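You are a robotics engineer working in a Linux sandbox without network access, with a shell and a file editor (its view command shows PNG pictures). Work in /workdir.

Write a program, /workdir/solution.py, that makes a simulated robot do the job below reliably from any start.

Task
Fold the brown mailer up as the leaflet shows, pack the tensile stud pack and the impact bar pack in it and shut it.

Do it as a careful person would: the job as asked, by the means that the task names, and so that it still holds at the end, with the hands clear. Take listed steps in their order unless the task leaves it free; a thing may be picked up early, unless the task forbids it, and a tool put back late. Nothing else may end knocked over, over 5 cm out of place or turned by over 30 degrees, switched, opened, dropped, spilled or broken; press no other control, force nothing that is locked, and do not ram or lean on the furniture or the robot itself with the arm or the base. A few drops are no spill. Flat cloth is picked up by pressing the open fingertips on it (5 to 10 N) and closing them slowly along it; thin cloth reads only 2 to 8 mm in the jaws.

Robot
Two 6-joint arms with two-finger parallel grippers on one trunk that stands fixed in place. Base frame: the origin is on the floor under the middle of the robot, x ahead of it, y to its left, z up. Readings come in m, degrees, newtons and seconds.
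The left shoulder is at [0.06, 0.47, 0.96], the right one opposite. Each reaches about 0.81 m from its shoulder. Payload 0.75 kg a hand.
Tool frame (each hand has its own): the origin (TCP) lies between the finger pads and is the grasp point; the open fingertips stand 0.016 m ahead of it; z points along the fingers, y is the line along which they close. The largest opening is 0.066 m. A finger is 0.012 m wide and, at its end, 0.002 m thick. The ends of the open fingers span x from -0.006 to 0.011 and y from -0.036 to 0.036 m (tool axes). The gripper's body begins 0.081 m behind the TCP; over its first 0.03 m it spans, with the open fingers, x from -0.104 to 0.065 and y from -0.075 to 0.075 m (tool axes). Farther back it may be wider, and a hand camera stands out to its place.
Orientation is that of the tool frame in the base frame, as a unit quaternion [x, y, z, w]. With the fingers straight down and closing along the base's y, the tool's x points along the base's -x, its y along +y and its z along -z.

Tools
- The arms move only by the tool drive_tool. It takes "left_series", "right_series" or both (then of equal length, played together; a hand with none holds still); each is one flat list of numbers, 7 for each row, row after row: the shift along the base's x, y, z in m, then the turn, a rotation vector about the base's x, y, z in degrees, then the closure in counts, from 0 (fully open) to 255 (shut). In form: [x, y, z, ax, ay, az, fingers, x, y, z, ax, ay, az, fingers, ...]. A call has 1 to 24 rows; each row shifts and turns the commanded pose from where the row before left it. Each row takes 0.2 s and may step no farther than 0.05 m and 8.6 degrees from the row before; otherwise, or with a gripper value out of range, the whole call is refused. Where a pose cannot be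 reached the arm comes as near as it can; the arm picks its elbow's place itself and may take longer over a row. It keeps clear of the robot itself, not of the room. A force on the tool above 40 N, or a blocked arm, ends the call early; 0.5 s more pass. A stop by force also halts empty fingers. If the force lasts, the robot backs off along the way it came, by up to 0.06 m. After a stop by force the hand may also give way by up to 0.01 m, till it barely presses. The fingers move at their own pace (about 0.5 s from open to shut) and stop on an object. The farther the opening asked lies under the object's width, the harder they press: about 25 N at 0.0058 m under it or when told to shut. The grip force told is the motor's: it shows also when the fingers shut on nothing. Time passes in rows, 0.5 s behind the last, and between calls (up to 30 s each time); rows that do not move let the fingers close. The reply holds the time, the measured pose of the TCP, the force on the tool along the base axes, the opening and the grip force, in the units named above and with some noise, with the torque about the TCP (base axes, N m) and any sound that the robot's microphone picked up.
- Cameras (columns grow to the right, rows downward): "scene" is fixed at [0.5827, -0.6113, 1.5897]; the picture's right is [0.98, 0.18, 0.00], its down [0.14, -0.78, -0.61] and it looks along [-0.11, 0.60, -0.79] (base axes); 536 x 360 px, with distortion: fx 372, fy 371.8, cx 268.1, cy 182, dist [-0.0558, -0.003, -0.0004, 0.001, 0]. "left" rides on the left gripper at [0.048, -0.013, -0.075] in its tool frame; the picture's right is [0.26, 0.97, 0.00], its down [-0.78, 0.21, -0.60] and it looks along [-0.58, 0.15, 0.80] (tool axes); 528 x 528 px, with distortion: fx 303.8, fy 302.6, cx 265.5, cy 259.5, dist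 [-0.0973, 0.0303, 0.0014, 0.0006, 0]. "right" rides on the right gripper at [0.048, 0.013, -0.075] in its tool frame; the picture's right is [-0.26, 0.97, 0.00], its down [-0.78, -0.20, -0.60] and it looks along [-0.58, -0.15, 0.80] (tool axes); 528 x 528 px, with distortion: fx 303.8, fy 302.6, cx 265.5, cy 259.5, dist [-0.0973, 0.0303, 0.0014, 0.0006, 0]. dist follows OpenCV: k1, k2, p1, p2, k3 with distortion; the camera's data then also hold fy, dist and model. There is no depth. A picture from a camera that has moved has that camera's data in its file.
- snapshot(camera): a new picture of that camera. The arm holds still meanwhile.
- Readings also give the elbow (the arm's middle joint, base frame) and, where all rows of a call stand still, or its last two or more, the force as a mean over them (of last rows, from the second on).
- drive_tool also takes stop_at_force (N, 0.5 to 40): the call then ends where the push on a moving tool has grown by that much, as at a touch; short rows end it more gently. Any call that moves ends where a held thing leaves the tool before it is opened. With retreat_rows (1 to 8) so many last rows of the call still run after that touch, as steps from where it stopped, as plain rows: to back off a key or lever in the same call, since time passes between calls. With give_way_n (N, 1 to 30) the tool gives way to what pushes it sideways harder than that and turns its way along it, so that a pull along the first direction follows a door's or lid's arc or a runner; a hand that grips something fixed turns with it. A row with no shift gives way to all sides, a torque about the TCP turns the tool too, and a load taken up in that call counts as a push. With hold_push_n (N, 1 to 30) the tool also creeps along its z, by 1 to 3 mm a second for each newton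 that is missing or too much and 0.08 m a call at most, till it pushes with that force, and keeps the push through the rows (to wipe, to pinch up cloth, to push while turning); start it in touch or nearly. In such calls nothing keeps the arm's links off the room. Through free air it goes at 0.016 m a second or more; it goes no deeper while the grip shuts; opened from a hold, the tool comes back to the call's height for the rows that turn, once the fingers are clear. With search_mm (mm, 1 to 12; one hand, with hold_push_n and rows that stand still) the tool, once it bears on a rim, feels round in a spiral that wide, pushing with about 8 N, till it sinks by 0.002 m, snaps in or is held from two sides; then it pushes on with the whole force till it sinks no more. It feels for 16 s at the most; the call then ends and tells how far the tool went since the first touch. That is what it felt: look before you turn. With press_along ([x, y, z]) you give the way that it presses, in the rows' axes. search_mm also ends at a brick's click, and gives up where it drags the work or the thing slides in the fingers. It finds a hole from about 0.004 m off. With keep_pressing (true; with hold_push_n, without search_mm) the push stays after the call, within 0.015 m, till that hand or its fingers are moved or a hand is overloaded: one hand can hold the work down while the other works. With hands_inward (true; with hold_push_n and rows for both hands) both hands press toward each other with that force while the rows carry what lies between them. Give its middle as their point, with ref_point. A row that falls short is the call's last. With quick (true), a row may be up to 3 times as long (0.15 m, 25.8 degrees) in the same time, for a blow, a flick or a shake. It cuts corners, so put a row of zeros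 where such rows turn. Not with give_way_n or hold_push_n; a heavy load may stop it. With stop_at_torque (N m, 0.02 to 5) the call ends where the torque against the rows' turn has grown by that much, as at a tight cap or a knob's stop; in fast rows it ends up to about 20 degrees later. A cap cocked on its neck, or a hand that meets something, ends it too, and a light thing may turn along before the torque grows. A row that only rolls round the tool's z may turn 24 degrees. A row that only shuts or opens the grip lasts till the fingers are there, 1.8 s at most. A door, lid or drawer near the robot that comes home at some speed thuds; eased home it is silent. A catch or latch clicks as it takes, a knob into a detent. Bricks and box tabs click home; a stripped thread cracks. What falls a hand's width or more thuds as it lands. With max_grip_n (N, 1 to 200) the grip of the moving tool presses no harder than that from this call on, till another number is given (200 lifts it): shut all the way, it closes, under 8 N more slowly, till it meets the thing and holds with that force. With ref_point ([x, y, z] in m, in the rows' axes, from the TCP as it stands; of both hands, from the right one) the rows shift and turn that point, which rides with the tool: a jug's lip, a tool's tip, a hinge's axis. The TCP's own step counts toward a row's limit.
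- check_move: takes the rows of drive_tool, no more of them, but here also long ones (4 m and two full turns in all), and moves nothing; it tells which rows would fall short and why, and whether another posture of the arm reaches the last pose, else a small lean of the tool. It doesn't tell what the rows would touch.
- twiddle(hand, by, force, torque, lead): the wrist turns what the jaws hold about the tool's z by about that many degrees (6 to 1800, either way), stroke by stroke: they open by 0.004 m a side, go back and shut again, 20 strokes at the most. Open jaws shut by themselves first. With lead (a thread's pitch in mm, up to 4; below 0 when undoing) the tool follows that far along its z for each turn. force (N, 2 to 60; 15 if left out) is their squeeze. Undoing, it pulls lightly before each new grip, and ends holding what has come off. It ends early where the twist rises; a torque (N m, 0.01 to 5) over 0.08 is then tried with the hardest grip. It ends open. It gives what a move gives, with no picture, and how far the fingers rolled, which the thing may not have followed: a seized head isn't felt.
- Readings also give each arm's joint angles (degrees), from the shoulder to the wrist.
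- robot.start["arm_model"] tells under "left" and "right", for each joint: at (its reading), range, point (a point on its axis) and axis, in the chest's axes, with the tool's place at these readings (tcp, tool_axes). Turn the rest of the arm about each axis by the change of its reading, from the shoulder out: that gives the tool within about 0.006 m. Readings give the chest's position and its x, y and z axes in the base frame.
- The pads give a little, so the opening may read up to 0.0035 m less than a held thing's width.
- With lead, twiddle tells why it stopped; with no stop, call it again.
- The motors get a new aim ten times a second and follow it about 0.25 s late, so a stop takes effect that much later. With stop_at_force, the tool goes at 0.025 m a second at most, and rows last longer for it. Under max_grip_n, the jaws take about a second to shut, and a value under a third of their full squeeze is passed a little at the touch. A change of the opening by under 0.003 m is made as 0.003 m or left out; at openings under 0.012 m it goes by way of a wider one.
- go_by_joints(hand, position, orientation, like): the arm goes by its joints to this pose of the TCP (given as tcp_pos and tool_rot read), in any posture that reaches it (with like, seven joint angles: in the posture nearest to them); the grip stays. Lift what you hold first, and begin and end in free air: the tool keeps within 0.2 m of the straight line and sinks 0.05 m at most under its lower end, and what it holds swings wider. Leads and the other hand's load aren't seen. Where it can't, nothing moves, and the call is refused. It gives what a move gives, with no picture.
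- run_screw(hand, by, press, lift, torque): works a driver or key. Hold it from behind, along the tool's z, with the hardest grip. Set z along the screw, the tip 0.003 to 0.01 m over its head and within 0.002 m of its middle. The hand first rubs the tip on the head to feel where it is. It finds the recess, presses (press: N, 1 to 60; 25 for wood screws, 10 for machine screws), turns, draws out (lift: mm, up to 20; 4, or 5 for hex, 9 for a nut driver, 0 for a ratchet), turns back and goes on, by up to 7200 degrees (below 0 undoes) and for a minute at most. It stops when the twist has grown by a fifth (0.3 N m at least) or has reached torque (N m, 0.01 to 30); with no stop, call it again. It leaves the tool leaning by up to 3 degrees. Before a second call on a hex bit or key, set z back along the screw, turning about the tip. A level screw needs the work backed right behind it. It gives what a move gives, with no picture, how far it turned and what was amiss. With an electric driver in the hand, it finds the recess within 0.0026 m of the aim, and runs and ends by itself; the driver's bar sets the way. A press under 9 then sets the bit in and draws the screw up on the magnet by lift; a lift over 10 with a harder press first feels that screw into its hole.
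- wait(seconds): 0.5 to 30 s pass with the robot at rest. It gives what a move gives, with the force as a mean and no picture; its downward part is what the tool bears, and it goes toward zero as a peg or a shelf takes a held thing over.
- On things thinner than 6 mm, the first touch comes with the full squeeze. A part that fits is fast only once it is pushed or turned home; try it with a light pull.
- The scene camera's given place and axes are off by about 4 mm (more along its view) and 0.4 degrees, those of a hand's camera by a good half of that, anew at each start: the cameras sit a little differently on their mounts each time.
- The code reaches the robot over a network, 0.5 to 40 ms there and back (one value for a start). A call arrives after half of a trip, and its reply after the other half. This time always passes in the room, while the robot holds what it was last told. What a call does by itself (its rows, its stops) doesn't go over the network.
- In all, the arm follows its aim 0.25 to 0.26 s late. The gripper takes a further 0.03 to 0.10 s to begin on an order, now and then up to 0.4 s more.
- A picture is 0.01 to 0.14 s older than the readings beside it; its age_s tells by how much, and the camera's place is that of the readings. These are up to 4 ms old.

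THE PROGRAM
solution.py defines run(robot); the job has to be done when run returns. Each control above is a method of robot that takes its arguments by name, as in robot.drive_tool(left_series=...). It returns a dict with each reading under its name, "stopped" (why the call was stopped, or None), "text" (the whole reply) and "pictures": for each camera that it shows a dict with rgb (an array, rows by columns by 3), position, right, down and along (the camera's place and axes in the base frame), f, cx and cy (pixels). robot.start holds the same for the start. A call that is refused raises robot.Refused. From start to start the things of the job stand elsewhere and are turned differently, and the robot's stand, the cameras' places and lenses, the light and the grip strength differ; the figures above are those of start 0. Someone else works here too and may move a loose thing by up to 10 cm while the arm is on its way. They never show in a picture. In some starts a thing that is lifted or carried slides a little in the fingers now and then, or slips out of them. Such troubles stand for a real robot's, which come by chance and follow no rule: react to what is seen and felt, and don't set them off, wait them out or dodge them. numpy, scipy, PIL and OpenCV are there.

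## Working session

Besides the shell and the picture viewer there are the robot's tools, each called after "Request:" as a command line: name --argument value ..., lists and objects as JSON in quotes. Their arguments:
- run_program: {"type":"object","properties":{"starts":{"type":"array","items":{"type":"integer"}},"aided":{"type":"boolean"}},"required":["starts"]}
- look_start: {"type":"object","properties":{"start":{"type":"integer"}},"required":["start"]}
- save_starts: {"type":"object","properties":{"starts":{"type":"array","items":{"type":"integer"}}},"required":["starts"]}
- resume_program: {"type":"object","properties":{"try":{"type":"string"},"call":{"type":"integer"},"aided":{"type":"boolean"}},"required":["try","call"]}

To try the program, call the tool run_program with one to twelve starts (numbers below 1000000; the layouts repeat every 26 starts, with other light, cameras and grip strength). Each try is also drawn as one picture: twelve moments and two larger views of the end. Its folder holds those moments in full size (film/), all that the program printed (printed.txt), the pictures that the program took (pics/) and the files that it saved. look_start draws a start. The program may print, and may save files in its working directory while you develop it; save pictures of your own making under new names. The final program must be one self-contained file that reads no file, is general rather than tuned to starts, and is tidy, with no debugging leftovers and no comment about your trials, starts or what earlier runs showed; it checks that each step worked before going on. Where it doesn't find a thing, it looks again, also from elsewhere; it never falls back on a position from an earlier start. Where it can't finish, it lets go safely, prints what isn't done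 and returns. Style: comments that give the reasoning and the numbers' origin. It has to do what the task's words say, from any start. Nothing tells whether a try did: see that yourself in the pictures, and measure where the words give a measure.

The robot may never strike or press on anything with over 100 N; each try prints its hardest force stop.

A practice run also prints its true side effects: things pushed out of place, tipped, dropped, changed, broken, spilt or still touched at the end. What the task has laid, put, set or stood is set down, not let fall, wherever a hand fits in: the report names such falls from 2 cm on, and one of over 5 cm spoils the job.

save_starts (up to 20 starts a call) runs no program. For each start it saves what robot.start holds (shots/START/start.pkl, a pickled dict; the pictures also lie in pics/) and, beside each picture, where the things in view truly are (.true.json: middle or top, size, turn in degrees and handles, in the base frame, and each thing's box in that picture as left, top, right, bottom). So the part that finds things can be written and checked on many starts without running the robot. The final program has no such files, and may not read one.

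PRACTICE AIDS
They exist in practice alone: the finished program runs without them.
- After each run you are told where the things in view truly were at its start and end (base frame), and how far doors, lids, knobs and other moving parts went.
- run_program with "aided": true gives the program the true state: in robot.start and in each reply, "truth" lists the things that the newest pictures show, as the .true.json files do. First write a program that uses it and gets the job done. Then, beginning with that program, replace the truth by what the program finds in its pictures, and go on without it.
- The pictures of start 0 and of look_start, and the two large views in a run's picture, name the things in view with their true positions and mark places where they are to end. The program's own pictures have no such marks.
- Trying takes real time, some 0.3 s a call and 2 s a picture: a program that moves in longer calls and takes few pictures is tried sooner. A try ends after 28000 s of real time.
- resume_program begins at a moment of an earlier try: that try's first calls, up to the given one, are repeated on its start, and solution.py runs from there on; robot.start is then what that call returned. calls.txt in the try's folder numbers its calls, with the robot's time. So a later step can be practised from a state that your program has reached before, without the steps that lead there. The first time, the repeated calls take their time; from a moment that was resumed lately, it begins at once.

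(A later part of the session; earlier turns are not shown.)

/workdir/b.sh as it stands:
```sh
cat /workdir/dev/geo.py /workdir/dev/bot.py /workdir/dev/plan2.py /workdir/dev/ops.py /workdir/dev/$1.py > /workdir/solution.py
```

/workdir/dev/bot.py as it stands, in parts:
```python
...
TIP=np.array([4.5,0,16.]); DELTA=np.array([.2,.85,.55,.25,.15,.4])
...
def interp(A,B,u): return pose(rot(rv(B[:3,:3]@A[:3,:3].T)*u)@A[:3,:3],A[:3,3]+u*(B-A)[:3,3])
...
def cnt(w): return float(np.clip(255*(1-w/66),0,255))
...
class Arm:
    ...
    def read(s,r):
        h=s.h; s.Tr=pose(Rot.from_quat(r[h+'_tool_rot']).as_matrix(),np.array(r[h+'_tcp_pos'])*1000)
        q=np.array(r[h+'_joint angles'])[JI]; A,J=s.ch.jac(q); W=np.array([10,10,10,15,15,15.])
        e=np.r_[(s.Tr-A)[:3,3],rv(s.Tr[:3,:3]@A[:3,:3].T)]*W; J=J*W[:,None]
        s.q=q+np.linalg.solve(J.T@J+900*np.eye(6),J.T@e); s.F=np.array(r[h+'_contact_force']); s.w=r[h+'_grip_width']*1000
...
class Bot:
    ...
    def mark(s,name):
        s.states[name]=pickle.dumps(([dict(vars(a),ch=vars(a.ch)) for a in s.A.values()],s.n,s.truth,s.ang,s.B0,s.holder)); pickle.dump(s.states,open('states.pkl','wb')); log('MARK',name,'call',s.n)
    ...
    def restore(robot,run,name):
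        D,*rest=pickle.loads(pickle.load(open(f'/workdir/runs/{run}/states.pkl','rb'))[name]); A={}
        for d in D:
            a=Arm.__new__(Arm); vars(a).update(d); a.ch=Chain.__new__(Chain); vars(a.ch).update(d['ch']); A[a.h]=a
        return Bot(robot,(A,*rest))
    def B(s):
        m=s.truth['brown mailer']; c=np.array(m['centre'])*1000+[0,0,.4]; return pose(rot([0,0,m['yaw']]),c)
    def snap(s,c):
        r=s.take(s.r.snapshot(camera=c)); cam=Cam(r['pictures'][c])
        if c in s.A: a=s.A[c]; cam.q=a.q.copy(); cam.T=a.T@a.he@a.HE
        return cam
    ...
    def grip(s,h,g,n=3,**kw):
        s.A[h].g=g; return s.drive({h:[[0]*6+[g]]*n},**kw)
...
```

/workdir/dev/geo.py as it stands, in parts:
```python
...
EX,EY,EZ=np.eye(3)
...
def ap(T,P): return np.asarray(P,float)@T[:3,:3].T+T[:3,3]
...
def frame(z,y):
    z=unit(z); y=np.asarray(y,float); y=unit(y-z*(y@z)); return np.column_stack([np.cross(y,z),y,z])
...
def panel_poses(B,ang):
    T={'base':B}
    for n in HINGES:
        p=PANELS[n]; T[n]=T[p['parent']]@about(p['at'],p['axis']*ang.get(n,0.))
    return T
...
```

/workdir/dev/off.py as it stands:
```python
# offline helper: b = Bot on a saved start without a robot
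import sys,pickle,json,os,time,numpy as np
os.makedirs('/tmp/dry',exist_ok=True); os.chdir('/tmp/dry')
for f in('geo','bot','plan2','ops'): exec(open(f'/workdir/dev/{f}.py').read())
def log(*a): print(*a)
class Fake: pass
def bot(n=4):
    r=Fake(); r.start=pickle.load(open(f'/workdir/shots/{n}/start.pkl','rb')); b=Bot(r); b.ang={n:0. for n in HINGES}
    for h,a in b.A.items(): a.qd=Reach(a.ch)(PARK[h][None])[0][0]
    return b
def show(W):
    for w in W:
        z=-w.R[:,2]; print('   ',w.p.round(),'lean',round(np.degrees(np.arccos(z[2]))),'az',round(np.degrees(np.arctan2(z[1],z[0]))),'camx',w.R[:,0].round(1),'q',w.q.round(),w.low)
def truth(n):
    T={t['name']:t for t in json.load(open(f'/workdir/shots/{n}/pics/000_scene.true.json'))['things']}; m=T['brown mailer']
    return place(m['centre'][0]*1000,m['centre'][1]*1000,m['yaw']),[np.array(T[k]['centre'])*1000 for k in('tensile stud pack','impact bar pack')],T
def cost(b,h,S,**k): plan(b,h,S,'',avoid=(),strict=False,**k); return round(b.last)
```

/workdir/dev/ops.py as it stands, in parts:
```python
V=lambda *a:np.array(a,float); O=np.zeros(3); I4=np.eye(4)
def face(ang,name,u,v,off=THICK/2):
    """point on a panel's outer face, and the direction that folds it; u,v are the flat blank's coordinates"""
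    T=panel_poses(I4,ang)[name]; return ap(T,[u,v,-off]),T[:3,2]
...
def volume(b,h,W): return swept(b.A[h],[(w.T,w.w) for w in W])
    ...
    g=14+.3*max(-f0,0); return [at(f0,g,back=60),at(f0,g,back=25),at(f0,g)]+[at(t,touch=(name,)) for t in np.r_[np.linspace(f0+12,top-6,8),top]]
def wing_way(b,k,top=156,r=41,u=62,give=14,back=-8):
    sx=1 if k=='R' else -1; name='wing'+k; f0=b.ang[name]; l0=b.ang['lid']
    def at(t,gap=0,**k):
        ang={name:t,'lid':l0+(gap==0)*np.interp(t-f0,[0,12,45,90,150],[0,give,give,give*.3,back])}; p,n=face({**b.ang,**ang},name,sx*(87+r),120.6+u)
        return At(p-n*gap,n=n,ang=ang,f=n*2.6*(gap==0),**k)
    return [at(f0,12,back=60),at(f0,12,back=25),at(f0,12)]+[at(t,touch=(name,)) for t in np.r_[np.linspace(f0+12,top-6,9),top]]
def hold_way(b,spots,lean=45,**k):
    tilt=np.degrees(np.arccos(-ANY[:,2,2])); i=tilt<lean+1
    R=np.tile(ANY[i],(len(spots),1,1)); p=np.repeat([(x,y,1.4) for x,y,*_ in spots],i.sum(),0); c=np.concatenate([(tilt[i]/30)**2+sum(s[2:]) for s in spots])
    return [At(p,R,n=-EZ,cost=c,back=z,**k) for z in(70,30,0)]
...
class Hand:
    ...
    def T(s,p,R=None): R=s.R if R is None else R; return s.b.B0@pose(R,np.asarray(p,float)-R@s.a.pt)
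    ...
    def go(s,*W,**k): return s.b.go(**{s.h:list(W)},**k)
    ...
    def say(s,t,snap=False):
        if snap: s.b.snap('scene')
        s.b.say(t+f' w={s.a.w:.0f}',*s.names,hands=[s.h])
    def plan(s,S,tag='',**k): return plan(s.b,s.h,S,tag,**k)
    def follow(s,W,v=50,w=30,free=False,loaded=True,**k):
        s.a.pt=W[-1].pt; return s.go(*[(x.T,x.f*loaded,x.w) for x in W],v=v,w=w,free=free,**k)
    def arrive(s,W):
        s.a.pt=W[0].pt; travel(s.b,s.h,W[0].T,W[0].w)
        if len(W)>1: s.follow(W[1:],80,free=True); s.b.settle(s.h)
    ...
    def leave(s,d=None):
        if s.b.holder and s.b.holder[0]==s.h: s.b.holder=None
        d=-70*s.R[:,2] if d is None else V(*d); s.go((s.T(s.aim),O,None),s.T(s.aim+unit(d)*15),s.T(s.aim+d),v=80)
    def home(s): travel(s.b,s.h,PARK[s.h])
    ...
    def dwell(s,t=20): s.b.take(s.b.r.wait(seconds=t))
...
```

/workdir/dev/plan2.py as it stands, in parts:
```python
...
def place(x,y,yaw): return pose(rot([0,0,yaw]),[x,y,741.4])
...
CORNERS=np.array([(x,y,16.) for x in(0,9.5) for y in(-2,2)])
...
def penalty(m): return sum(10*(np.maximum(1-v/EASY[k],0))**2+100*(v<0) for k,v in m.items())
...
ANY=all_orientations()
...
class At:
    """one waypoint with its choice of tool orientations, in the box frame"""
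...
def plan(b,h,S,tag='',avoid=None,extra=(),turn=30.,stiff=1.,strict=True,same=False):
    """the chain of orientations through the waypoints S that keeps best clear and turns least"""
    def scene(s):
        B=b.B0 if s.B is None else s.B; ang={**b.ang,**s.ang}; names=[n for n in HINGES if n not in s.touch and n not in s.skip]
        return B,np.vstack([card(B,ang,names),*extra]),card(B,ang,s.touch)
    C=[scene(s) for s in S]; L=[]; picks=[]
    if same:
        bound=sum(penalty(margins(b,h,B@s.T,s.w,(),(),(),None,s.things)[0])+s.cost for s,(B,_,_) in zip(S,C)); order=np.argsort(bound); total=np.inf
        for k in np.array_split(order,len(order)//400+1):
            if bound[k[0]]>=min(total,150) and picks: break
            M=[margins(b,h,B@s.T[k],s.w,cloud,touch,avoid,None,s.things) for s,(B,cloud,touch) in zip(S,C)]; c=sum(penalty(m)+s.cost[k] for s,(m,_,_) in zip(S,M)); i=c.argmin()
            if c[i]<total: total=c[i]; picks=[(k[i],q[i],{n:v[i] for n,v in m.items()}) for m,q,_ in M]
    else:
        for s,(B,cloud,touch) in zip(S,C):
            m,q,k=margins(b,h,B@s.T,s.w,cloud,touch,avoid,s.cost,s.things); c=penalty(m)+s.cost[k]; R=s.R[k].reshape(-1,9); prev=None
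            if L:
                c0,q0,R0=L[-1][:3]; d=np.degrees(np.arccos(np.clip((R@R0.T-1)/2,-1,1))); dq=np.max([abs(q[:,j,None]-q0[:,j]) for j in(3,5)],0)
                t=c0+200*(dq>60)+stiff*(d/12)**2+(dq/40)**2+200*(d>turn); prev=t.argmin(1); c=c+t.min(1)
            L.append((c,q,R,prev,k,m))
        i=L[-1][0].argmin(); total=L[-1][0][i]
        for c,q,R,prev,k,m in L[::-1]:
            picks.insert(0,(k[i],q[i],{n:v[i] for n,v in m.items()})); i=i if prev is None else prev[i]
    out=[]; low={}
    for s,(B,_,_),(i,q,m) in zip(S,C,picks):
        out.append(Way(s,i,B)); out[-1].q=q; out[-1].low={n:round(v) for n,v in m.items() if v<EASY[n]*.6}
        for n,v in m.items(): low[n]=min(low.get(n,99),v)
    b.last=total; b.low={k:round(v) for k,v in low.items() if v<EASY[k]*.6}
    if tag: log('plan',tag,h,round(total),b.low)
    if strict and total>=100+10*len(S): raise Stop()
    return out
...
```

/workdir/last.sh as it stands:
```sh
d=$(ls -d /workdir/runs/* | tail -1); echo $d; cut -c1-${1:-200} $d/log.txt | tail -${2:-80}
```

```bash
cd /workdir
python3 - <<'P'
import re
s=open('dev/ops.py').read()
a=s.index('def wing_way'); e=s.index('def hold_way')
new='''def pinch_way(b,name,G,states,back=(70,35),w=40):
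    """the hand rides on a panel through these hinge states; G holds the grasps (point, direction, cost) in the flat blank"""
    R=np.array([frame((*z,0),EZ*f) for p,z,c in G for f in(1,-1)]); P=np.repeat([(*p,0) for p,z,c in G],2,0); C=np.repeat([c for p,z,c in G],2)
    def at(ang,**k): T=panel_poses(I4,{**b.ang,**ang})[name]; return At(ap(T,P),T[:3,:3]@R,ang=ang,cost=C/len(states),skip=(name,),**k)
    return [at(states[0],back=d,w=w) for d in(*back,0)]+[at(a,w=0) for a in states]+[at(states[-1],back=d,w=14) for d in(0,25,60)]
def wing_way(b,k,end=48):
    sx=1 if k=='R' else -1; l0=b.ang['lid']; w0=(b.ang['wingL']+b.ang['wingR'])/2
    G=[((sx*(87+r),120.6+u),(-sx*np.sin(np.radians(g)),-np.cos(np.radians(g))),((g-15)/15)**2+((r-32)/5)**2) for r,u in((28,83),(33,81),(38,79)) for g in range(0,50,5)]
    S=[(l0,w0),((l0-4)/2,w0+12)]+[(l,t) for l,t in((-4,30),(0,45),(0,60),(0,75),(2,93),(14,93),(26,92),(38,91),(end,91))]
    return pinch_way(b,'wing'+k,G,[dict(lid=l,wingL=t,wingR=t) for l,t in S])
'''
open('dev/ops.py','w').write(s[:a]+new+s[e:])
s=open('dev/plan2.py').read()
s=s.replace("c=sum(penalty(m)+s.cost[k] for s,(m,_,_) in zip(S,M)); i=c.argmin()","c=sum(penalty(m)+s.cost[k] for s,(m,_,_) in zip(S,M))+sum(200*(abs(u[1]-v[1]).max(1)>60) for u,v in zip(M,M[1:])); i=c.argmin()")
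open('dev/plan2.py','w').write(s)
P
cat > /tmp/t.py <<'E'
exec(open('/workdir/dev/off.py').read())
b=bot(4)
b.ang={n:90. for n in HINGES}; b.ang.update(wingL=0,wingR=0,tuck=0)
for P in((375,55,-87),(350,55,-90),(335,75,-90),(365,100,-90),(340,20,-90),(350,0,-90)):
  for lid in(-26,-10):
    b.B0=place(*P); b.ang['lid']=lid; o=[]
    for h,k in(('left','L'),('right','R')):
        W=plan(b,h,wing_way(b,k),'',avoid=(),strict=False,same=True); o+=[h,round(b.last),b.low,'r',W[0].i//20,'g',W[0].i//2%10*5,'f',W[0].i%2]
        if P[0]==375 and lid==-26: show(W)
    print(P,lid,*o)
E
python3 /tmp/t.py
```

```text
    [-139.  127.  193.] lean 32 az 130 camx [-0.9 -0.1 -0.3] q [ 21.  46.  46.  29. 102. -59.] {'reach': 16}
    [-127.  112.  163.] lean 32 az 130 camx [-0.9 -0.1 -0.3] q [ 22.  44.  55.  29.  95. -61.] {}
    [-115.   98.  134.] lean 32 az 130 camx [-0.9 -0.1 -0.3] q [ 24.  44.  61.  29.  89. -62.] {}
    [-115.   98.  134.] lean 32 az 130 camx [-0.9 -0.1 -0.3] q [ 24.  44.  61.  29.  89. -62.] {}
    [-114.   77.  141.] lean 22 az 152 camx [-0.9 -0.3 -0.3] q [ 28.  29.  82.  24.  69. -53.] {}
    [-111.   53.  143.] lean 18 az -160 camx [-0.8 -0.5 -0.3] q [ 36.  18.  99.  13.  48. -28.] {}
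    [-107.   42.  142.] lean 20 az -135 camx [-0.7 -0.7 -0.3] q [ 41.  15. 104.   1.  41.  -1.] {}
    [-101.   37.  142.] lean 20 az -120 camx [-0.5 -0.8 -0.3] q [ 45.  16. 103.  -9.  42.  23.] {}
    [-94.  34. 142.] lean 20 az -105 camx [-0.2 -0.9 -0.3] q [ 48.  17. 101. -16.  47.  45.] {}
    [-86.  31. 141.] lean 22 az -87 camx [ 0.  -0.9 -0.4] q [ 52.  20.  97. -23.  53.  70.] {}
    [-86.  14. 133.] lean 34 az -88 camx [ 0.  -0.8 -0.6] q [ 58.  18. 106. -43.  47.  92.] {}
    [-86.  -0. 121.] lean 46 az -89 camx [ 0.  -0.7 -0.7] q [ 65.  20. 114. -64.  48. 116.] {}
    [-87. -12. 107.] lean 58 az -90 camx [ 0.  -0.5 -0.8] q [ 71.  25. 118. -81.  56. 136.] {}
    [-87. -19.  94.] lean 68 az -90 camx [ 0.  -0.4 -0.9] q [ 75.  32. 119. -89.  65. 149.] {}
    [-87. -19.  94.] lean 68 az -90 camx [ 0.  -0.4 -0.9] q [ 75.  32. 119. -89.  65. 149.] {}
    [-86. -42. 103.] lean 68 az -90 camx [ 0.  -0.4 -0.9] q [ 78.  30. 120. -86.  67. 149.] {}
    [-86. -75. 116.] lean 68 az -90 camx [ 0.  -0.4 -0.9] q [ 84.  27. 121. -81.  70. 147.] {'plate': 1}
    [160. 121. 182.] lean 46 az 28 camx [ 0.8 -0.3 -0.6] q [ 25.  54.  38.  46.  93. -59.] {'reach': 5}
    [137. 110. 158.] lean 46 az 28 camx [ 0.8 -0.3 -0.6] q [ 27.  54.  43.  46.  88. -60.] {'reach': 11}
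    [115.  98. 134.] lean 46 az 28 camx [ 0.8 -0.3 -0.6] q [ 30.  55.  46.  47.  83. -61.] {'reach': 15}
    [115.  98. 134.] lean 46 az 28 camx [ 0.8 -0.3 -0.6] q [ 30.  55.  46.  47.  83. -61.] {'reach': 15}
    [114.  77. 141.] lean 39 az 6 camx [ 0.7 -0.3 -0.6] q [ 34.  37.  74.  43.  58. -62.] {}
    [111.  53. 143.] lean 38 az -26 camx [ 0.7 -0.4 -0.6] q [ 42.  25.  95.  33.  29. -44.] {}
    [107.  42. 142.] lean 40 az -45 camx [ 0.5 -0.5 -0.6] q [ 50.  22. 101.  -4.  17.   5.] {'wrist': 7}
    [101.  37. 142.] lean 40 az -60 camx [ 0.4 -0.7 -0.6] q [ 55.  24.  99. -36.  24.  51.] {}
    [ 94.  34. 142.] lean 40 az -75 camx [ 0.2 -0.7 -0.6] q [ 60.  27.  92. -45.  38.  73.] {}
    [ 86.  31. 141.] lean 42 az -93 camx [-0.  -0.7 -0.7] q [ 65.  34.  81. -48.  55.  90.] {}
    [ 86.  14. 133.] lean 54 az -92 camx [-0.  -0.6 -0.8] q [ 70.  35.  90. -67.  55. 111.] {}
    [ 86.  -0. 121.] lean 66 az -91 camx [-0.  -0.4 -0.9] q [ 74.  38.  95. -83.  61. 128.] {}
    [ 87. -12. 107.] lean 78 az -91 camx [-0.  -0.2 -1. ] q [ 77.  45.  97. -94.  71. 141.] {}
    [ 87. -19.  94.] lean 88 az -91 camx [-0. -0. -1.] q [  79.   52.   95. -100.   81.  148.] {'plate': -22}
    [ 87. -19.  94.] lean 88 az -91 camx [-0. -0. -1.] q [  79.   52.   95. -100.   81.  148.] {'plate': -22}
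    [ 86. -44.  95.] lean 88 az -91 camx [-0. -0. -1.] q [ 82.  51.  96. -98.  83. 149.] {'plate': -22}
    [ 86. -79.  96.] lean 88 az -91 camx [-0. -0. -1.] q [ 87.  51.  98. -94.  85. 149.] {'plate': -21}
(375, 55, -87) -26 left 17 {'reach': 16, 'plate': 1} r 0 g 20 f 1 right 567 {'reach': 5, 'wrist': 7, 'plate': -22} r 0 g 40 f 0
(375, 55, -87) -10 left 15 {'plate': 1} r 0 g 20 f 1 right 17 {'reach': 13, 'plate': 2} r 1 g 20 f 0
(350, 55, -90) -26 left 29 {'reach': 11, 'plate': 8, 'body': 13} r 0 g 15 f 1 right 179 {'reach': 10, 'plate': -30} r 0 g 30 f 0
(350, 55, -90) -10 left 25 {'plate': 8, 'body': 13} r 0 g 15 f 1 right 25 {'plate': 8, 'body': 13} r 0 g 15 f 0
(335, 75, -90) -26 left 58 {'plate': 3, 'body': 9} r 1 g 10 f 1 right 299 {'reach': 13, 'plate': -30} r 0 g 30 f 0
(335, 75, -90) -10 left 58 {'plate': 3, 'body': 9} r 1 g 10 f 1 right 65 {'reach': 8, 'plate': 3, 'body': 9} r 1 g 10 f 0
(365, 100, -90) -26 left 23 {'reach': 14, 'plate': 12, 'body': 13} r 0 g 15 f 1 right 551 {'reach': 1, 'plate': -20} r 2 g 35 f 0
(365, 100, -90) -10 left 20 {'plate': 12, 'body': 13} r 0 g 15 f 1 right 129 {'plate': -14} r 0 g 25 f 0
(340, 20, -90) -26 left 41 {'reach': 5, 'plate': 1, 'body': 13} r 0 g 15 f 1 right 175 {'reach': -14, 'limit': 4, 'plate': 1, 'body': 13} r 0 g 15 f 0
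(340, 20, -90) -10 left 33 {'plate': 1, 'body': 13} r 0 g 15 f 1 right 33 {'plate': 1, 'body': 13} r 0 g 15 f 0
(350, 0, -90) -26 left 137 {'reach': 3, 'plate': -3} r 0 g 20 f 1 right 137 {'reach': 2, 'plate': -3} r 0 g 20 f 0
(350, 0, -90) -10 left 25 {'plate': 8, 'body': 13} r 0 g 15 f 1 right 25 {'plate': 8, 'body': 13} r 0 g 15 f 0
```

```bash
cd /workdir; python3 - <<'P'
s=open('dev/ops.py').read()
a=s.index('def pinch_way'); e=s.index('def hold_way')
new='''def pinch_way(b,name,G,states,away,back=(65,35),w=36):
    """the hand rides on a panel through these hinge states; G holds the grasps (point, direction, cost) in the flat blank"""
    R=np.array([frame((*z,0),EZ*f) for p,z,c in G for f in(1,-1)]); P=np.repeat([(*p,0) for p,z,c in G],2,0); C=np.repeat([c for p,z,c in G],2)
    def at(ang,d=O,**k): T=panel_poses(I4,{**b.ang,**ang})[name]; return At(ap(T,P)+d,T[:3,:3]@R,ang=ang,cost=C/len(states),skip=(name,),**k)
    return [at(states[0],back=d,w=w) for d in(*back,0)]+[at(a,w=0) for a in states]+[at(states[-1],V(*e),back=d,w=14) for d,e in away]
def wing_way(b,k,l0,end=48):
    sx=1 if k=='R' else -1; w0=b.ang['wing'+k]
    G=[((sx*(87+r),120.6+u),(-sx*np.sin(np.radians(g)),-np.cos(np.radians(g))),((g-12)/15)**2+((r-32)/5)**2) for r,u in((28,83),(33,81),(38,79)) for g in range(0,50,5)]
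    S=[(l0,w0),((l0-2)/2,w0),(-2,w0),(-2,15),(-2,30),(-1,45),(0,60),(0,75),(2,93),(14,93),(26,92),(38,91),(end,91)]
    return pinch_way(b,'wing'+k,G,[dict(lid=l,wingL=t,wingR=t) for l,t in S],((0,O),(28,O),(32,(sx*35,0,10)),(32,(sx*45,0,60))))
'''
open('dev/ops.py','w').write(s[:a]+new+s[e:])
P
cat > /tmp/t.py <<'E'
exec(open('/workdir/dev/off.py').read())
b=bot(4)
b.ang={n:90. for n in HINGES}; b.ang.update(wingL=0,wingR=0,tuck=0)
for P in((375,55,-87),(350,55,-90),(335,75,-90),(365,100,-90),(365,75,-90),(365,75,-80),(350,100,-90),(340,20,-90)):
    b.B0=place(*P); o=[]
    for h,k,lid in(('left','L',-26),('right','R',-2)):
        W=plan(b,h,wing_way(b,k,lid),'',avoid=(),strict=False,same=True); o+=[h,round(b.last),b.low,'r',W[0].i//20,'g',W[0].i//2%10*5,'f',W[0].i%2]
    print(P,*o)
E
python3 /tmp/t.py
cat > dev/e41.py <<'E'
def main(robot):
    b=Bot.restore(robot,'071_start4','sides'); b.B0=b.B(); L,R=Hand(b,'left'),Hand(b,'right'); b.things={}
    N=L.names=R.names=('wingL','wingR','lid','back','tuck')
    WL=L.plan(wing_way(b,'L',b.ang['lid']),'wing',avoid=(),same=True); WR=R.plan(wing_way(b,'R',-2),'wing',avoid=(),same=True)
    L.arrive(WL[:3]); b.grip('left',255,6,max_grip_n=14); L.say('pinched',True)
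    L.follow(WL[3:6],v=40); L.say('up',True)
    R.arrive(WR[:3]); b.grip('right',255,6,max_grip_n=14); R.say('pinched',True); b.mark('both')
    for i in range(6,16):
        b.go(left=WL[i].T,right=WR[i].T,v=40,w=25,free=False); b.snap('scene'); b.say(f'w{i} {list(WL[i].ang.values())[:2]}',*N)
    b.mark('in'); L.dwell(10)
    b.go(left=[(w.T,None,w.w) for w in WL[16:17]],right=[(w.T,None,w.w) for w in WR[16:17]],hold=4,free=False,max_grip_n=200); b.snap('scene'); b.say('open',*N)
    b.go(left=[(w.T,None,w.w) for w in WL[17:]],right=[(w.T,None,w.w) for w in WR[17:]],v=60); b.snap('scene'); b.say('out',*N); b.mark('wings')
E
sh b.sh e41
```

```text
(375, 55, -87) left 5 {'plate': 14} r 0 g 25 f 1 right 2 {} r 0 g 25 f 0
(350, 55, -90) left 28 {'reach': 14, 'plate': 7, 'body': 13} r 0 g 15 f 1 right 25 {'plate': 7, 'body': 13} r 0 g 15 f 0
(335, 75, -90) left 62 {'plate': 4, 'body': 9} r 1 g 10 f 1 right 62 {'plate': 9, 'body': 6} r 0 g 10 f 0
(365, 100, -90) left 9 {'plate': 14} r 0 g 20 f 1 right 9 {'plate': 10} r 0 g 25 f 0
(365, 75, -90) left 9 {'plate': 10} r 0 g 25 f 1 right 9 {'plate': 10} r 0 g 25 f 0
(365, 75, -80) left 23 {'plate': 2} r 0 g 20 f 1 right 2 {} r 0 g 25 f 0
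(350, 100, -90) left 25 {'plate': 7, 'body': 13} r 0 g 15 f 1 right 25 {'plate': 7, 'body': 13} r 0 g 15 f 0
(340, 20, -90) left 42 {'reach': 7, 'plate': 0, 'body': 13} r 0 g 15 f 1 right 35 {'plate': 0, 'body': 13} r 0 g 15 f 0
```

Request:
resume_program --try "071_start4" --call 349 --aided true

```text
start 4: the program ran to its end; ended at 818 s after 38 calls; force stops 0; side effects: none; picture: runs/073_start4/film.png
truly, at the start (base frame, m): brown mailer middle [0.371, 0.027, 0.741], turned -53.0 degrees; tensile stud pack middle [0.647, -0.148, 0.756], turned -17.0 degrees; brown mailer inside top [0.375, 0.029, 0.743], turned -53.0 degrees; impact bar pack middle [0.62, -0.24, 0.756], turned -17.0 degrees; brown mailer left outer wall middle [0.294, 0.129, 0.741], turned to 0.0 degrees (shut 90.0, open 0.0); brown mailer left wall top middle [0.274, 0.155, 0.741], turned to 0.0 degrees (shut 90.0, open 0.0); brown mailer left front ear middle [0.226, 0.07, 0.741], turned to -0.0 degrees (shut 90.0, open 0.0); brown mailer left inner wall middle [0.255, 0.181, 0.741], turned to 0.0 degrees (shut 90.0, open 0.0); brown mailer left back ear middle [0.369, 0.179, 0.741], turned to 0.0 degrees (shut 90.0, open 0.0); brown mailer front wall middle [0.299, -0.028, 0.741], turned to 0.0 degrees (shut 90.0, open 0.0); brown mailer back wall middle [0.444, 0.082, 0.741], turned to -0.0 degrees (shut 90.0, open 0.0); brown mailer left lid wing middle [0.451, 0.223, 0.741], turned to 0.0 degrees (shut 90.0, open 0.0); brown mailer lid middle [0.515, 0.136, 0.741], turned to -0.0 degrees (shut 90.0, open 0.0); brown mailer right outer wall middle [0.449, -0.075, 0.741], turned to 0.0 degrees (shut 90.0, open 0.0); brown mailer right front ear middle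 [0.374, -0.125, 0.741], turned to -0.0 degrees (shut 90.0, open 0.0); brown mailer right back ear middle [0.517, -0.016, 0.741], turned to 0.0 degrees (shut 90.0, open 0.0)
truly, at the end (base frame, m): brown mailer middle [0.379, 0.057, 0.741], turned -89.0 degrees; tensile stud pack middle [0.647, -0.148, 0.756], turned -17.0 degrees; brown mailer inside top [0.383, 0.057, 0.743], turned -89.0 degrees; impact bar pack middle [0.62, -0.24, 0.756], turned -17.0 degrees; brown mailer right lid wing middle [0.401, -0.043, 0.85], turned to 51.5 degrees (shut 90.0, open 0.0); brown mailer left lid wing middle [0.393, 0.149, 0.849], turned to 77.7 degrees (shut 90.0, open 0.0); brown mailer right wall top middle [0.381, -0.038, 0.8], turned to 91.4 degrees (shut 90.0, open 0.0); brown mailer left wall top middle [0.376, 0.152, 0.801], turned to 80.8 degrees (shut 90.0, open 0.0); brown mailer tuck flap middle [0.382, 0.057, 0.935], turned to 0.0 degrees (shut 90.0, open 0.0); brown mailer right outer wall middle [0.381, -0.042, 0.771], turned to 89.5 degrees (shut 90.0, open 0.0); brown mailer left outer wall middle [0.376, 0.155, 0.771], turned to 89.6 degrees (shut 90.0, open 0.0); brown mailer left inner wall middle [0.377, 0.148, 0.773], turned to 98.4 degrees (shut 90.0, open 0.0); brown mailer lid middle [0.415, 0.058, 0.856], turned to 21.8 degrees (shut 90.0, open 0.0); brown mailer front wall middle [0.317, 0.055, 0.771], turned to 89.4 degrees (shut 90.0, open 0.0); brown mailer back wall middle [0.439, 0.058, 0.771], turned to 91.2 degrees (shut 90.0, open 0.0); dispatch board middle [0.634, -0.194, 0.744], turned -17.0 degrees
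truly, parts that move: brown mailer left outer wall turns from 90 (shut) to 0 (open) degrees: 0 at the start, 0 to 89.6 on the way, 89.6 at the end; brown mailer left wall top turns from 90 (shut) to 0 (open) degrees: 0 at the start, 0 to 80.8 on the way, 80.8 at the end; brown mailer left front ear turns from 90 (shut) to 0 (open) degrees: -0 at the start, -0 to -0 on the way, -0 at the end; brown mailer left inner wall turns from 90 (shut) to 0 (open) degrees: 0 at the start, 0 to 98.4 on the way, 98.4 at the end; brown mailer left back ear turns from 90 (shut) to 0 (open) degrees: 0 at the start, 0 to 0 on the way, 0 at the end; brown mailer front wall turns from 90 (shut) to 0 (open) degrees: 0 at the start, 0 to 89.4 on the way, 89.4 at the end; brown mailer back wall turns from 90 (shut) to 0 (open) degrees: -0 at the start, -0 to 91.3 on the way, 91.2 at the end; brown mailer left lid wing turns from 90 (shut) to 0 (open) degrees: 0 at the start, 0 to 93 on the way, 77.7 at the end
```

```bash
cd /workdir; sh last.sh 330 40
```

```text
/workdir/runs/073_start4
plan wing left 5 {'plate': 14}
plan wing right 2 {}
356 pinched w=2 l tip [-115.    98.1  132.9] err [ 0.   0.7 -1. ] P [ 0.1 -0.2 -0.8] raw 10 7 box [-1.  0.  2.] -87.0 2 wingL=0.4 wingR=-0.0 lid=-26.4 back=90.1 tuck=0.0
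358 up w=2 l tip [-114.3   65.4  142.8] err [0.7 1.8 0.7] P [ 1.6  0.8 -5.7] raw 12 6 box [0. 1. 2.] -87.0 1 wingL=0.8 wingR=-0.0 lid=-5.3 back=90.5 tuck=0.0
362 pinched w=2 r tip [114.4  63.6 138.8] err [-0.6 -0.6 -3.2] P [ 0.4 -0.3 -0.4] raw 8 3 box [-1.  1.  1.] -88.0 1 wingL=1.1 wingR=-0.8 lid=-4.5 back=90.8 tuck=0.0
MARK both call 362
364 w6 [-2, 15] l tip [-112.1   58.9  144.2] err [1.9 2.  1.9] P [-0.9 -0.8 -0. ] r tip [115.   56.8 139.6] err [ 1.  -0.1 -2.7] P [ 0.7 -0.7  2.6] raw 11 15 box [0. 2. 2.] -88.0 1 wingL=14.4 wingR=12.7 lid=-4.4 back=90.8 tuck=0.0
366 w7 [-2, 30] l tip [-110.1   52.4  144. ] err [1.1 2.3 1.5] P [ 0.5  0.1 -2.2] r tip [112.1  50.8 140.3] err [ 0.8  0.6 -2.3] P [-0.8  0.4 -0.6] raw 10 15 box [0. 2. 2.] -88.0 1 wingL=29.2 wingR=27.4 lid=-4.1 back=90.8 tuck=0.0
368 w8 [-1, 45] l tip [-105.9   44.5  144.2] err [0.9 1.6 1.8] P [-0.3 -0.4 -0.7] r tip [107.5  42.8 140.7] err [ 0.7 -0.1 -1.7] P [ 0.  -0.1  1. ] raw 5 14 box [1. 1. 2.] -88.0 1 wingL=44.4 wingR=42.5 lid=-2.9 back=90.9 tuck=0.0
370 w9 [0, 60] l tip [-99.6  39.8 144. ] err [1.4 2.8 1.9] P [ 1.7  1.7 -6.4] r tip [101.9  37.4 141.2] err [ 0.9  0.4 -0.8] P [-2.6  2.4 -3.8] raw 8 12 box [2. 2. 2.] -88.0 1 wingL=59.9 wingR=57.9 lid=-2.1 back=91.0 tuck=0.0
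372 w10 [0, 75] l tip [-93.2  36.7 143.8] err [1.1 2.5 1.8] P [ 2.1  2.4 -8.7] r tip [ 95.3  34.7 141. ] err [ 1.1  0.5 -1. ] P [-0.3  0.2 -2. ] raw 9 12 box [2. 3. 2.] -88.0 1 wingL=75.0 wingR=73.1 lid=-1.8 back=91.0 tuck=0.0
374 w11 [2, 93] l tip [-84.8  32.8 142.8] err [0.7 2.4 1.8] P [ 3.3  3.3 -7.1] r tip [ 86.6  31.2 139.9] err [ 1.1  0.8 -1.2] P [-1.8  1.5 -2.8] raw 8 13 box [2. 3. 2.] -87.0 1 wingL=93.0 wingR=91.2 lid=0.1 back=91.0 tuck=0.0
376 w12 [14, 93] l tip [-84.4  14.9 135.2] err [1.1 0.8 2.4] P [ 4.8  5.1 -7.1] r tip [ 86.   15.5 131.7] err [ 0.5  1.4 -1. ] P [-3.6  2.8 -2.6] raw 10 14 box [2. 3. 2.] -87.0 1 wingL=92.8 wingR=92.0 lid=11.7 back=91.3 tuck=0.0
378 w13 [26, 92] l tip [-83.7   0.9 123.6] err [2.3 1.2 2.2] P [ 4.9  5.  -6.7] r tip [ 87.1   1.6 120.3] err [ 1.   1.8 -1. ] P [-3.9  2.9 -3.7] raw 5 5 box [2. 4. 2.] -88.0 1 wingL=92.1 wingR=90.9 lid=23.8 back=91.3 tuck=0.0
380 w14 [38, 91] l tip [-84.4 -11.3 109.4] err [2.2 0.6 2.2] P [ 4.3  4.7 -7.5] r tip [ 87.7  -9.5 106.9] err [ 1.2  2.4 -0.3] P [-2.9  1.7 -2.8] raw 5 3 box [2. 4. 2.] -88.0 1 wingL=90.8 wingR=90.1 lid=35.8 back=91.3 tuck=0.0
382 w15 [48, 91] l tip [-84.2 -18.4  96.3] err [2.3 0.7 2.6] P [ 2.5  2.6 -5.8] r tip [ 88.1 -15.7  94. ] err [1.6 3.4 0.3] P [-1.3 -0.3 -1.2] raw 9 4 box [2. 4. 2.] -88.0 1 wingL=91.0 wingR=90.2 lid=45.5 back=91.3 tuck=0.0
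MARK in call 382
385 open l tip [-83.4 -18.5  95.6] err [3.1 0.6 1.9] P [ 2.6  3.  -6.4] r tip [ 88.1 -17.5  92.9] err [ 1.6  1.6 -0.8] P [-1.9  1.  -3.4] raw 4 2 box [-2.  4. -0.] -89.0 0 wingL=77.7 wingR=51.5 lid=21.8 back=91.2 tuck=0.0
387 out l tip [-132.1  -48.7  164.3] err [-0.8  1.   1.3] P [ 3.5  3.1 -6. ] r tip [131.2 -48.  164.6] err [-0.1  1.7  1.6] P [-0.4 -0.2 -2.3] raw 9 10 box [-2.  4. -0.] -89.0 0 wingL=77.7 wingR=51.5 lid=21.8 back=91.2 tuck=0.0
MARK wings call 387
```

```bash
cd /workdir
python3 - <<'P'
s=open('dev/ops.py').read()
e=s.index('def hold_way')
new='''def lid_way(b,x,u,angles,f=3,gap=12):
    def at(t,g=0,**k):
        ang={'lid':t}; p,n=face({**b.ang,**ang},'lid',x,120.6+u); return At(p-n*g,n=n,ang=ang,f=n*f*(g==0),cost=(1+ANY[:,:,2]@-n)*6,**k)
    return [at(angles[0],gap,back=50),at(angles[0],gap)]+[at(t,touch=('lid','tuck')) for t in angles]
def backstop_way(b,x=-5):
    """shut fingers behind the back wall: their flank overhangs its upper edge"""
    R=ANY[ANY[:,2,2]<-np.cos(np.radians(46))]; C=R@(CORNERS-TIP).T; D=R@np.array([(u,v,-1) for u in(-.42,.27) for v in(-.39,.39)]).T; z=40
    y=np.minimum(C[:,1],C[:,1]+D[:,1]*(59-z-C[:,2])/np.maximum(D[:,2],.2)).min(1); p=np.c_[x+0*y,62.9-y,z+0*y]
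    return [At(p+d,R,cost=((y+10)/5)**2,touch=t) for d,t in(((0,14,60),()),((0,12,0),()),((0,-1,0),('back','lid')))]
def tuck_way(b,k,top=92):
    sx=1 if k=='R' else -1; l=b.ang['lid']; t0=b.ang['tuck']
    G=[((sx*67,240.1+r),(-sx*np.cos(np.radians(g)),-np.sin(np.radians(g))),((r-27)/5)**2+(g/20)**2) for r in(23,27,31) for g in range(-15,36,5)]
    return pinch_way(b,'tuck',G,[dict(lid=l,tuck=t) for t in np.linspace(t0,top,7)]+[dict(lid=l,tuck=t) for t in(top-18,top-36)],((0,O),(28,O),(45,(0,0,10)),(45,(0,-10,60))),w=22)
def corner_way(b,sx,d=28,w=42,x=0):
    """open jaws across the lid's front corner: one finger on the tuck, one over the lid"""
    l0,t0=b.ang['lid'],b.ang['tuck']; S=[(a,f) for a in range(0,41,5) for f in(1,-1)]
    def at(l,t,g,off=0,**k):
        ang=dict(lid=l,tuck=t); A={**b.ang,**ang}; p,n=face(A,'tuck',x,240.1+d,1.4+off); q,m=face(A,'lid',x,240.1,1.4+g); h=(p-q)@m; y=(-h*m+np.sqrt(w*w-h*h)*np.cross(EX,m)*-1*-1*np.sign(np.cross(EX,m)[1]))/w
        z=np.cross(EX,y); z*=np.sign(z@m); R=[frame(z-sx*EX*np.tan(np.radians(a)),y*f) for a,f in S]
        pt=[(4.5 if a==0 else 9.5*(r[:,0]@z>0),-f*w/2,16) for r,(a,f) in zip(R,S)]
        return At(p,R,w,pt,ang=ang,cost=[(a/25)**2 for a,f in S],f=(n*np.interp(t-t0,[0,45],[0,5.5])+m*np.interp(l-l0,[4,20],[0,1.5]))*(off==0),skip=('lid','tuck'),**k)
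    return [at(l0,t0,10,8,back=50),at(l0,t0,10,8)]+[at(l0+dl,t,g) for dl,t,g in((0,t0+10,8),(2,(t0+100)/2+5,6),(3,100,4),(3,114,2))]+[at(l,t,0) for l,t in((59,114),(66,113),(73,108))]
'''
open('dev/ops.py','w').write(s[:e]+new+s[e:])
P
cat > /tmp/t.py <<'E'
exec(open('/workdir/dev/off.py').read())
b=bot(4)
b.ang={n:90. for n in HINGES}; b.ang.update(tuck=0,lid=50)
for P in((375,55,-87),(350,55,-90),(365,100,-90),(365,75,-80),(340,20,-90)):
    b.B0=place(*P); o=[]; b.ang['tuck']=0
    T=plan(b,'right',tuck_way(b,'R'),'',avoid=(),strict=False,same=True); o+=['tuck',round(b.last),b.low,T[0].i//22,T[0].i//2%11*5-15,T[0].i%2]
    b.ang['tuck']=50; C=plan(b,'right',corner_way(b,1),'',avoid=(),strict=False,same=True); o+=['corner',round(b.last),b.low,C[0].i//2*5,C[0].i%2]
    S=plan(b,'left',backstop_way(b),'',avoid=volume(b,'right',T+C),strict=False,same=True); o+=['stop',round(b.last),b.low]
    b.ang['tuck']=0; W=plan(b,'left',lid_way(b,-10,75,(48,60,73,86)),'',avoid=(),strict=False); o+=['lid',round(b.last),b.low]
    if P[0]==375: show(T[2::3]); show(C); show(S); show(W)
    print(P,*o)
E
python3 /tmp/t.py
```

```text
    [ 67. -54. 156.] lean 77 az -16 camx [-0.3 -0.7  0.6] q [ 48.  26. 124. 143.  52. -34.] {}
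    [ 67. -61. 141.] lean 87 az -20 camx [-0.3 -0.9  0.2] q [ 51.  34. 126. 156.  69. -73.] {}
    [ 67. -55. 117.] lean 102 az -16 camx [-0.3 -0.8 -0.6] q [  49.   49.  118.  153.   91. -119.] {}
    [ 67. -60. 127.] lean 95 az -19 camx [-0.3 -0.9 -0.3] q [  51.   43.  123.  157.   82. -100.] {}
    [109. -75. 133.] lean 95 az -19 camx [-0.3 -0.9 -0.3] q [  47.   40.  132.  153.   88. -102.] {}
    [ 13. -59. 189.] lean 15 az 1 camx [ 1.  -0.  -0.3] q [ 59.  41.  50.   9.  77. -35.] {}
    [  0. -59. 140.] lean 15 az 1 camx [ 1.  -0.  -0.3] q [ 60.  45.  52.   9.  71. -36.] {}
    [  0. -57. 128.] lean 19 az -37 camx [ 1.   0.1 -0.3] q [ 63.  40.  63.  -3.  58. -30.] {}
    [  0. -54. 115.] lean 23 az -49 camx [ 1.   0.1 -0.2] q [ 65.  39.  69. -10.  51. -25.] {}
    [  0. -48. 107.] lean 21 az -45 camx [ 1.   0.1 -0.2] q [ 64.  41.  66.  -7.  52. -28.] {}
    [  0. -42. 104.] lean 17 az -27 camx [ 1.   0.  -0.3] q [ 61.  45.  59.   2.  60. -34.] {}
    [  0. -46.  93.] lean 18 az -33 camx [ 1.   0.  -0.3] q [ 62.  44.  62.  -1.  55. -32.] {}
    [  0. -50.  80.] lean 23 az -48 camx [ 1.   0.1 -0.2] q [ 65.  42.  70. -10.  47. -25.] {}
    [  0. -54.  66.] lean 29 az -58 camx [ 1.   0.1 -0.2] q [ 68.  41.  76. -25.  40. -13.] {}
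    [ -5.  87. 100.] lean 45 az 154 camx [0.7 0.6 0.4] q [ 30.  46.  70.  50.  67. 131.] {}
    [-5. 85. 40.] lean 45 az 154 camx [0.7 0.6 0.4] q [ 30.  52.  71.  52.  63. 125.] {}
    [-5. 72. 40.] lean 45 az 154 camx [0.7 0.6 0.4] q [ 31.  50.  75.  53.  61. 124.] {}
    [-21.  36. 165.] lean 27 az 120 camx [ 0.   0.9 -0.4] q [  38.   43.   55.   25.   92. -140.] {}
    [-10.  16. 121.] lean 27 az 120 camx [ 0.   0.9 -0.4] q [  41.   43.   62.   26.   83. -142.] {}
    [-10.   8. 112.] lean 27 az 120 camx [ 0.   0.9 -0.4] q [  41.   43.   65.   26.   81. -142.] {}
    [-10.  -2.  99.] lean 27 az 120 camx [ 0.   0.9 -0.4] q [  42.   42.   69.   27.   78. -143.] {}
    [-10. -10.  83.] lean 27 az 120 camx [ 0.   0.9 -0.4] q [  43.   42.   72.   27.   75. -144.] {}
    [-10. -13.  68.] lean 27 az 120 camx [ 0.   0.9 -0.4] q [  43.   43.   73.   27.   73. -145.] {}
(375, 55, -87) tuck 7 {'finger': 4} 2 20 1 corner 4 {} 15 1 stop 1 {} lid 2 {}
(350, 55, -90) tuck 8 {'finger': 2} 1 15 1 corner 3 {} 15 1 stop 1 {} lid 2 {}
(365, 100, -90) tuck 7 {'finger': 3} 2 15 1 corner 12 {} 25 1 stop 1 {} lid 2 {}
(365, 75, -80) tuck 7 {'finger': 4} 2 20 1 corner 6 {} 20 1 stop 1 {} lid 1 {}
(340, 20, -90) tuck 9 {'finger': 2} 1 10 1 corner 1 {} 5 1 stop 1 {} lid 2 {}
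```

```bash
cd /workdir; cat > dev/e42.py <<'E'
def main(robot):
    b=Bot.restore(robot,'073_start4','in'); L,R=Hand(b,'left'),Hand(b,'right'); b.things={}
    N=L.names=R.names=('wingL','wingR','lid','back','tuck')
    def let_go(s,sx):
        b.grip(s.h,cnt(14),3,max_grip_n=200); p=s.aim-s.R[:,2]*30; s.go(s.T(p),s.T(p+(sx*35,0,10)),s.T(p+(sx*45,0,70)),v=60)
    let_go(L,-1); L.say('L free',True)
    W=L.plan(lid_way(b,-10,75,(48,60,73,86)),'lid'); L.arrive(W[:2]); L.follow(W[2:3],v=25,hold=2); L.say('on lid',True)
    let_go(R,1); R.say('R free',True); b.mark('onlid')
    L.follow(W[3:],v=40,hold=2); L.say('down',True); L.dwell(25); L.say('held',True); L.follow(W[-2:0:-1],loaded=False,v=50); L.leave(); L.say('rest',True); b.B0=b.B(); b.mark('lidset')
    T=R.plan(tuck_way(b,'R'),'tuck',avoid=(),same=True); b.ang['tuck']=50; C=R.plan(corner_way(b,1),'corner',avoid=(),same=True); b.ang['tuck']=0
    S=L.plan(backstop_way(b),'stop',avoid=volume(b,'right',T+C),same=True); L.arrive(S[:2]); L.follow(S[2:],v=20,hold=1); L.say('stop',True)
    R.arrive(T[:3]); b.grip('right',255,6,max_grip_n=14); R.say('pinched',True); b.mark('tuckpinch')
    for w in T[4:10]: R.follow([w],w=30); R.say(f'tuck {w.ang}',True)
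    R.dwell(10); R.follow(T[10:12]); b.grip('right',cnt(14),3,max_grip_n=200); R.follow(T[13:],v=60,free=True); R.say('creased',True); b.B0=b.B(); b.mark('tuck')
    C=R.plan(corner_way(b,1),'corner',same=True); R.arrive(C[:2])
    for w in C[2:]: R.follow([w],v=30); R.say(f'corner {w.ang}',True)
    R.leave(); R.say('in',True); L.leave(); b.mark('tuckin')
E
sh b.sh e42
```

```text
(no output)
```

Request:
resume_program --try "073_start4" --call 382 --aided true

```text
start 4: the program ran to its end; ended at 859 s after 19 calls; force stops 0; side effects: none; picture: runs/074_start4/film.png
truly, at the start (base frame, m): brown mailer middle [0.371, 0.027, 0.741], turned -53.0 degrees; tensile stud pack middle [0.647, -0.148, 0.756], turned -17.0 degrees; brown mailer inside top [0.375, 0.029, 0.743], turned -53.0 degrees; impact bar pack middle [0.62, -0.24, 0.756], turned -17.0 degrees; brown mailer left outer wall middle [0.294, 0.129, 0.741], turned to 0.0 degrees (shut 90.0, open 0.0); brown mailer left wall top middle [0.274, 0.155, 0.741], turned to 0.0 degrees (shut 90.0, open 0.0); brown mailer left front ear middle [0.226, 0.07, 0.741], turned to -0.0 degrees (shut 90.0, open 0.0); brown mailer left inner wall middle [0.255, 0.181, 0.741], turned to 0.0 degrees (shut 90.0, open 0.0); brown mailer left back ear middle [0.369, 0.179, 0.741], turned to 0.0 degrees (shut 90.0, open 0.0); brown mailer front wall middle [0.299, -0.028, 0.741], turned to 0.0 degrees (shut 90.0, open 0.0); brown mailer back wall middle [0.444, 0.082, 0.741], turned to -0.0 degrees (shut 90.0, open 0.0); brown mailer left lid wing middle [0.451, 0.223, 0.741], turned to 0.0 degrees (shut 90.0, open 0.0); brown mailer lid middle [0.515, 0.136, 0.741], turned to -0.0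 degrees (shut 90.0, open 0.0); brown mailer right outer wall middle [0.449, -0.075, 0.741], turned to 0.0 degrees (shut 90.0, open 0.0); brown mailer right front ear middle [0.374, -0.125, 0.741], turned to -0.0 degrees (shut 90.0, open 0.0); brown mailer right back ear middle [0.517, -0.016, 0.741], turned to 0.0 degrees (shut 90.0, open 0.0)
truly, at the end (base frame, m): brown mailer middle [0.368, 0.055, 0.741], turned -86.0 degrees; tensile stud pack middle [0.647, -0.148, 0.756], turned -17.0 degrees; brown mailer inside top [0.372, 0.056, 0.743], turned -86.0 degrees; impact bar pack middle [0.62, -0.24, 0.756], turned -17.0 degrees; brown mailer lid middle [0.371, 0.055, 0.818], turned to 72.0 degrees (shut 90.0, open 0.0); brown mailer right wall top middle [0.375, -0.04, 0.8], turned to 91.4 degrees (shut 90.0, open 0.0); brown mailer right lid wing middle [0.369, -0.032, 0.797], turned to 88.4 degrees (shut 90.0, open 0.0); brown mailer tuck flap middle [0.289, 0.05, 0.842], turned to 0.0 degrees (shut 90.0, open 0.0); brown mailer left wall top middle [0.361, 0.15, 0.801], turned to 80.8 degrees (shut 90.0, open 0.0); brown mailer left lid wing middle [0.357, 0.142, 0.797], turned to 88.4 degrees (shut 90.0, open 0.0); brown mailer right outer wall middle [0.375, -0.043, 0.771], turned to 89.5 degrees (shut 90.0, open 0.0); brown mailer back wall middle [0.429, 0.06, 0.771], turned to 91.3 degrees (shut 90.0, open 0.0); brown mailer left inner wall middle [0.361, 0.146, 0.773], turned to 98.4 degrees (shut 90.0, open 0.0); brown mailer left outer wall middle [0.361, 0.154, 0.771], turned to 89.6 degrees (shut 90.0, open 0.0); brown mailer front wall middle [0.306, 0.051, 0.771], turned to 89.5 degrees (shut 90.0, open 0.0); mailer leaflet middle [0.669,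 0.338, 0.873], turned -60.0 degrees
truly, parts that move: brown mailer left outer wall turns from 90 (shut) to 0 (open) degrees: 0 at the start, 0 to 89.6 on the way, 89.6 at the end; brown mailer left wall top turns from 90 (shut) to 0 (open) degrees: 0 at the start, 0 to 80.8 on the way, 80.8 at the end; brown mailer left front ear turns from 90 (shut) to 0 (open) degrees: -0 at the start, -0 to -0 on the way, -0 at the end; brown mailer left inner wall turns from 90 (shut) to 0 (open) degrees: 0 at the start, 0 to 98.4 on the way, 98.4 at the end; brown mailer left back ear turns from 90 (shut) to 0 (open) degrees: 0 at the start, 0 to 0 on the way, 0 at the end; brown mailer front wall turns from 90 (shut) to 0 (open) degrees: 0 at the start, 0 to 89.5 on the way, 89.5 at the end; brown mailer back wall turns from 90 (shut) to 0 (open) degrees: -0 at the start, -0 to 91.3 on the way, 91.3 at the end; brown mailer left lid wing turns from 90 (shut) to 0 (open) degrees: 0 at the start, 0 to 93 on the way, 88.4 at the end
```

```bash
cd /workdir; sh last.sh 250 50 | sed 's/np.float64//g'
```

```text
/workdir/runs/074_start4
385 L free w=14 l tip [-131.2  -46.6  173. ] err [0.1 1.2 0.6] P [ 3.7  3.  -5. ] raw 8 4 box [0. 5. 2.] -88.0 2 wingL=87.5 wingR=89.4 lid=44.2 back=91.3 tuck=0.0
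plan lid left 2 {}
391 on lid w=0 l tip [-10.3   6.5 113.8] err [-0.3  1.1  3.4] P [ 1.5 -1.7 -6.3] raw 15 2 box [-1.  0.  1.] -87.0 1 wingL=87.5 wingR=89.9 lid=44.7 back=91.3 tuck=0.0
394 R free w=14 r tip [132.2 -45.7 173.6] err [0.9 2.1 1.2] P [-0.2 -0.7 -1.8] raw 10 10 box [ 1. -7. -0.] -86.0 0 wingL=87.4 wingR=87.3 lid=43.0 back=91.3 tuck=0.0
MARK onlid call 394
396 down w=0 l tip [ -8.3 -17.6  66.9] err [ 1.7 -3.1  0.6] P [ 0.5  0.9 -5.1] raw 7 9 box [ 1. -8. -0.] -86.0 0 wingL=88.8 wingR=88.8 lid=84.8 back=91.3 tuck=0.0
398 held w=0 l tip [ -8.8 -18.   64.1] err [ 1.2 -3.4 -2.1] P [-0.8  0.1 -3.8] raw 4 5 box [-0. -8. -0.] -86.0 0 wingL=88.8 wingR=88.8 lid=87.4 back=91.3 tuck=0.0
401 rest w=0 l tip [-26.4  40.6 181.9] err [-0.5 -0.1  0.1] P [-1.6 -1.4  1.4] raw 17 4 box [-0. -7. -0.] -86.0 0 wingL=88.4 wingR=88.4 lid=72.0 back=91.3 tuck=0.0
MARK lidset call 401
plan tuck right 482 {'finger': -3}
STOPPED
```

```bash
cd /workdir; cat > dev/e43.py <<'E'
def main(robot):
    b=Bot.restore(robot,'074_start4','onlid'); L,R=Hand(b,'left'),Hand(b,'right'); b.things={}
    N=L.names=R.names=('wingL','wingR','lid','back','tuck')
    W=L.plan(lid_way(b,-10,75,(44,52,60,68)),'lid',avoid=())
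    L.follow(W[3:],v=40,hold=2); L.say('down',True); L.dwell(25); L.say('held',True); L.follow(W[-2:0:-1],loaded=False,v=50); L.leave(); L.say('rest',True); b.B0=b.B(); b.mark('lidset')
    T=R.plan(tuck_way(b,'R'),'tuck',avoid=(),same=True); b.ang['tuck']=50; C=R.plan(corner_way(b,1),'corner',avoid=(),same=True); b.ang['tuck']=0
    S=L.plan(backstop_way(b),'stop',avoid=volume(b,'right',T+C),same=True); L.arrive(S[:2]); L.follow(S[2:],v=20,hold=1); L.say('stop',True)
    R.arrive(T[:3]); b.grip('right',255,6,max_grip_n=14); R.say('pinched',True); b.mark('tuckpinch')
    for w in T[4:10]: R.follow([w],w=30); R.say(f'tuck {w.ang}',True)
    R.dwell(10); R.follow(T[10:12]); b.grip('right',cnt(14),3,max_grip_n=200); R.follow(T[13:],v=60,free=True); R.say('creased',True); b.B0=b.B(); b.mark('tuck')
    C=R.plan(corner_way(b,1),'corner',same=True); R.arrive(C[:2])
    for w in C[2:]: R.follow([w],v=30); R.say(f'corner {w.ang}',True)
    R.leave(); R.say('in',True); L.leave(); b.mark('tuckin')
E
sh b.sh e43
```

```text
(no output)
```

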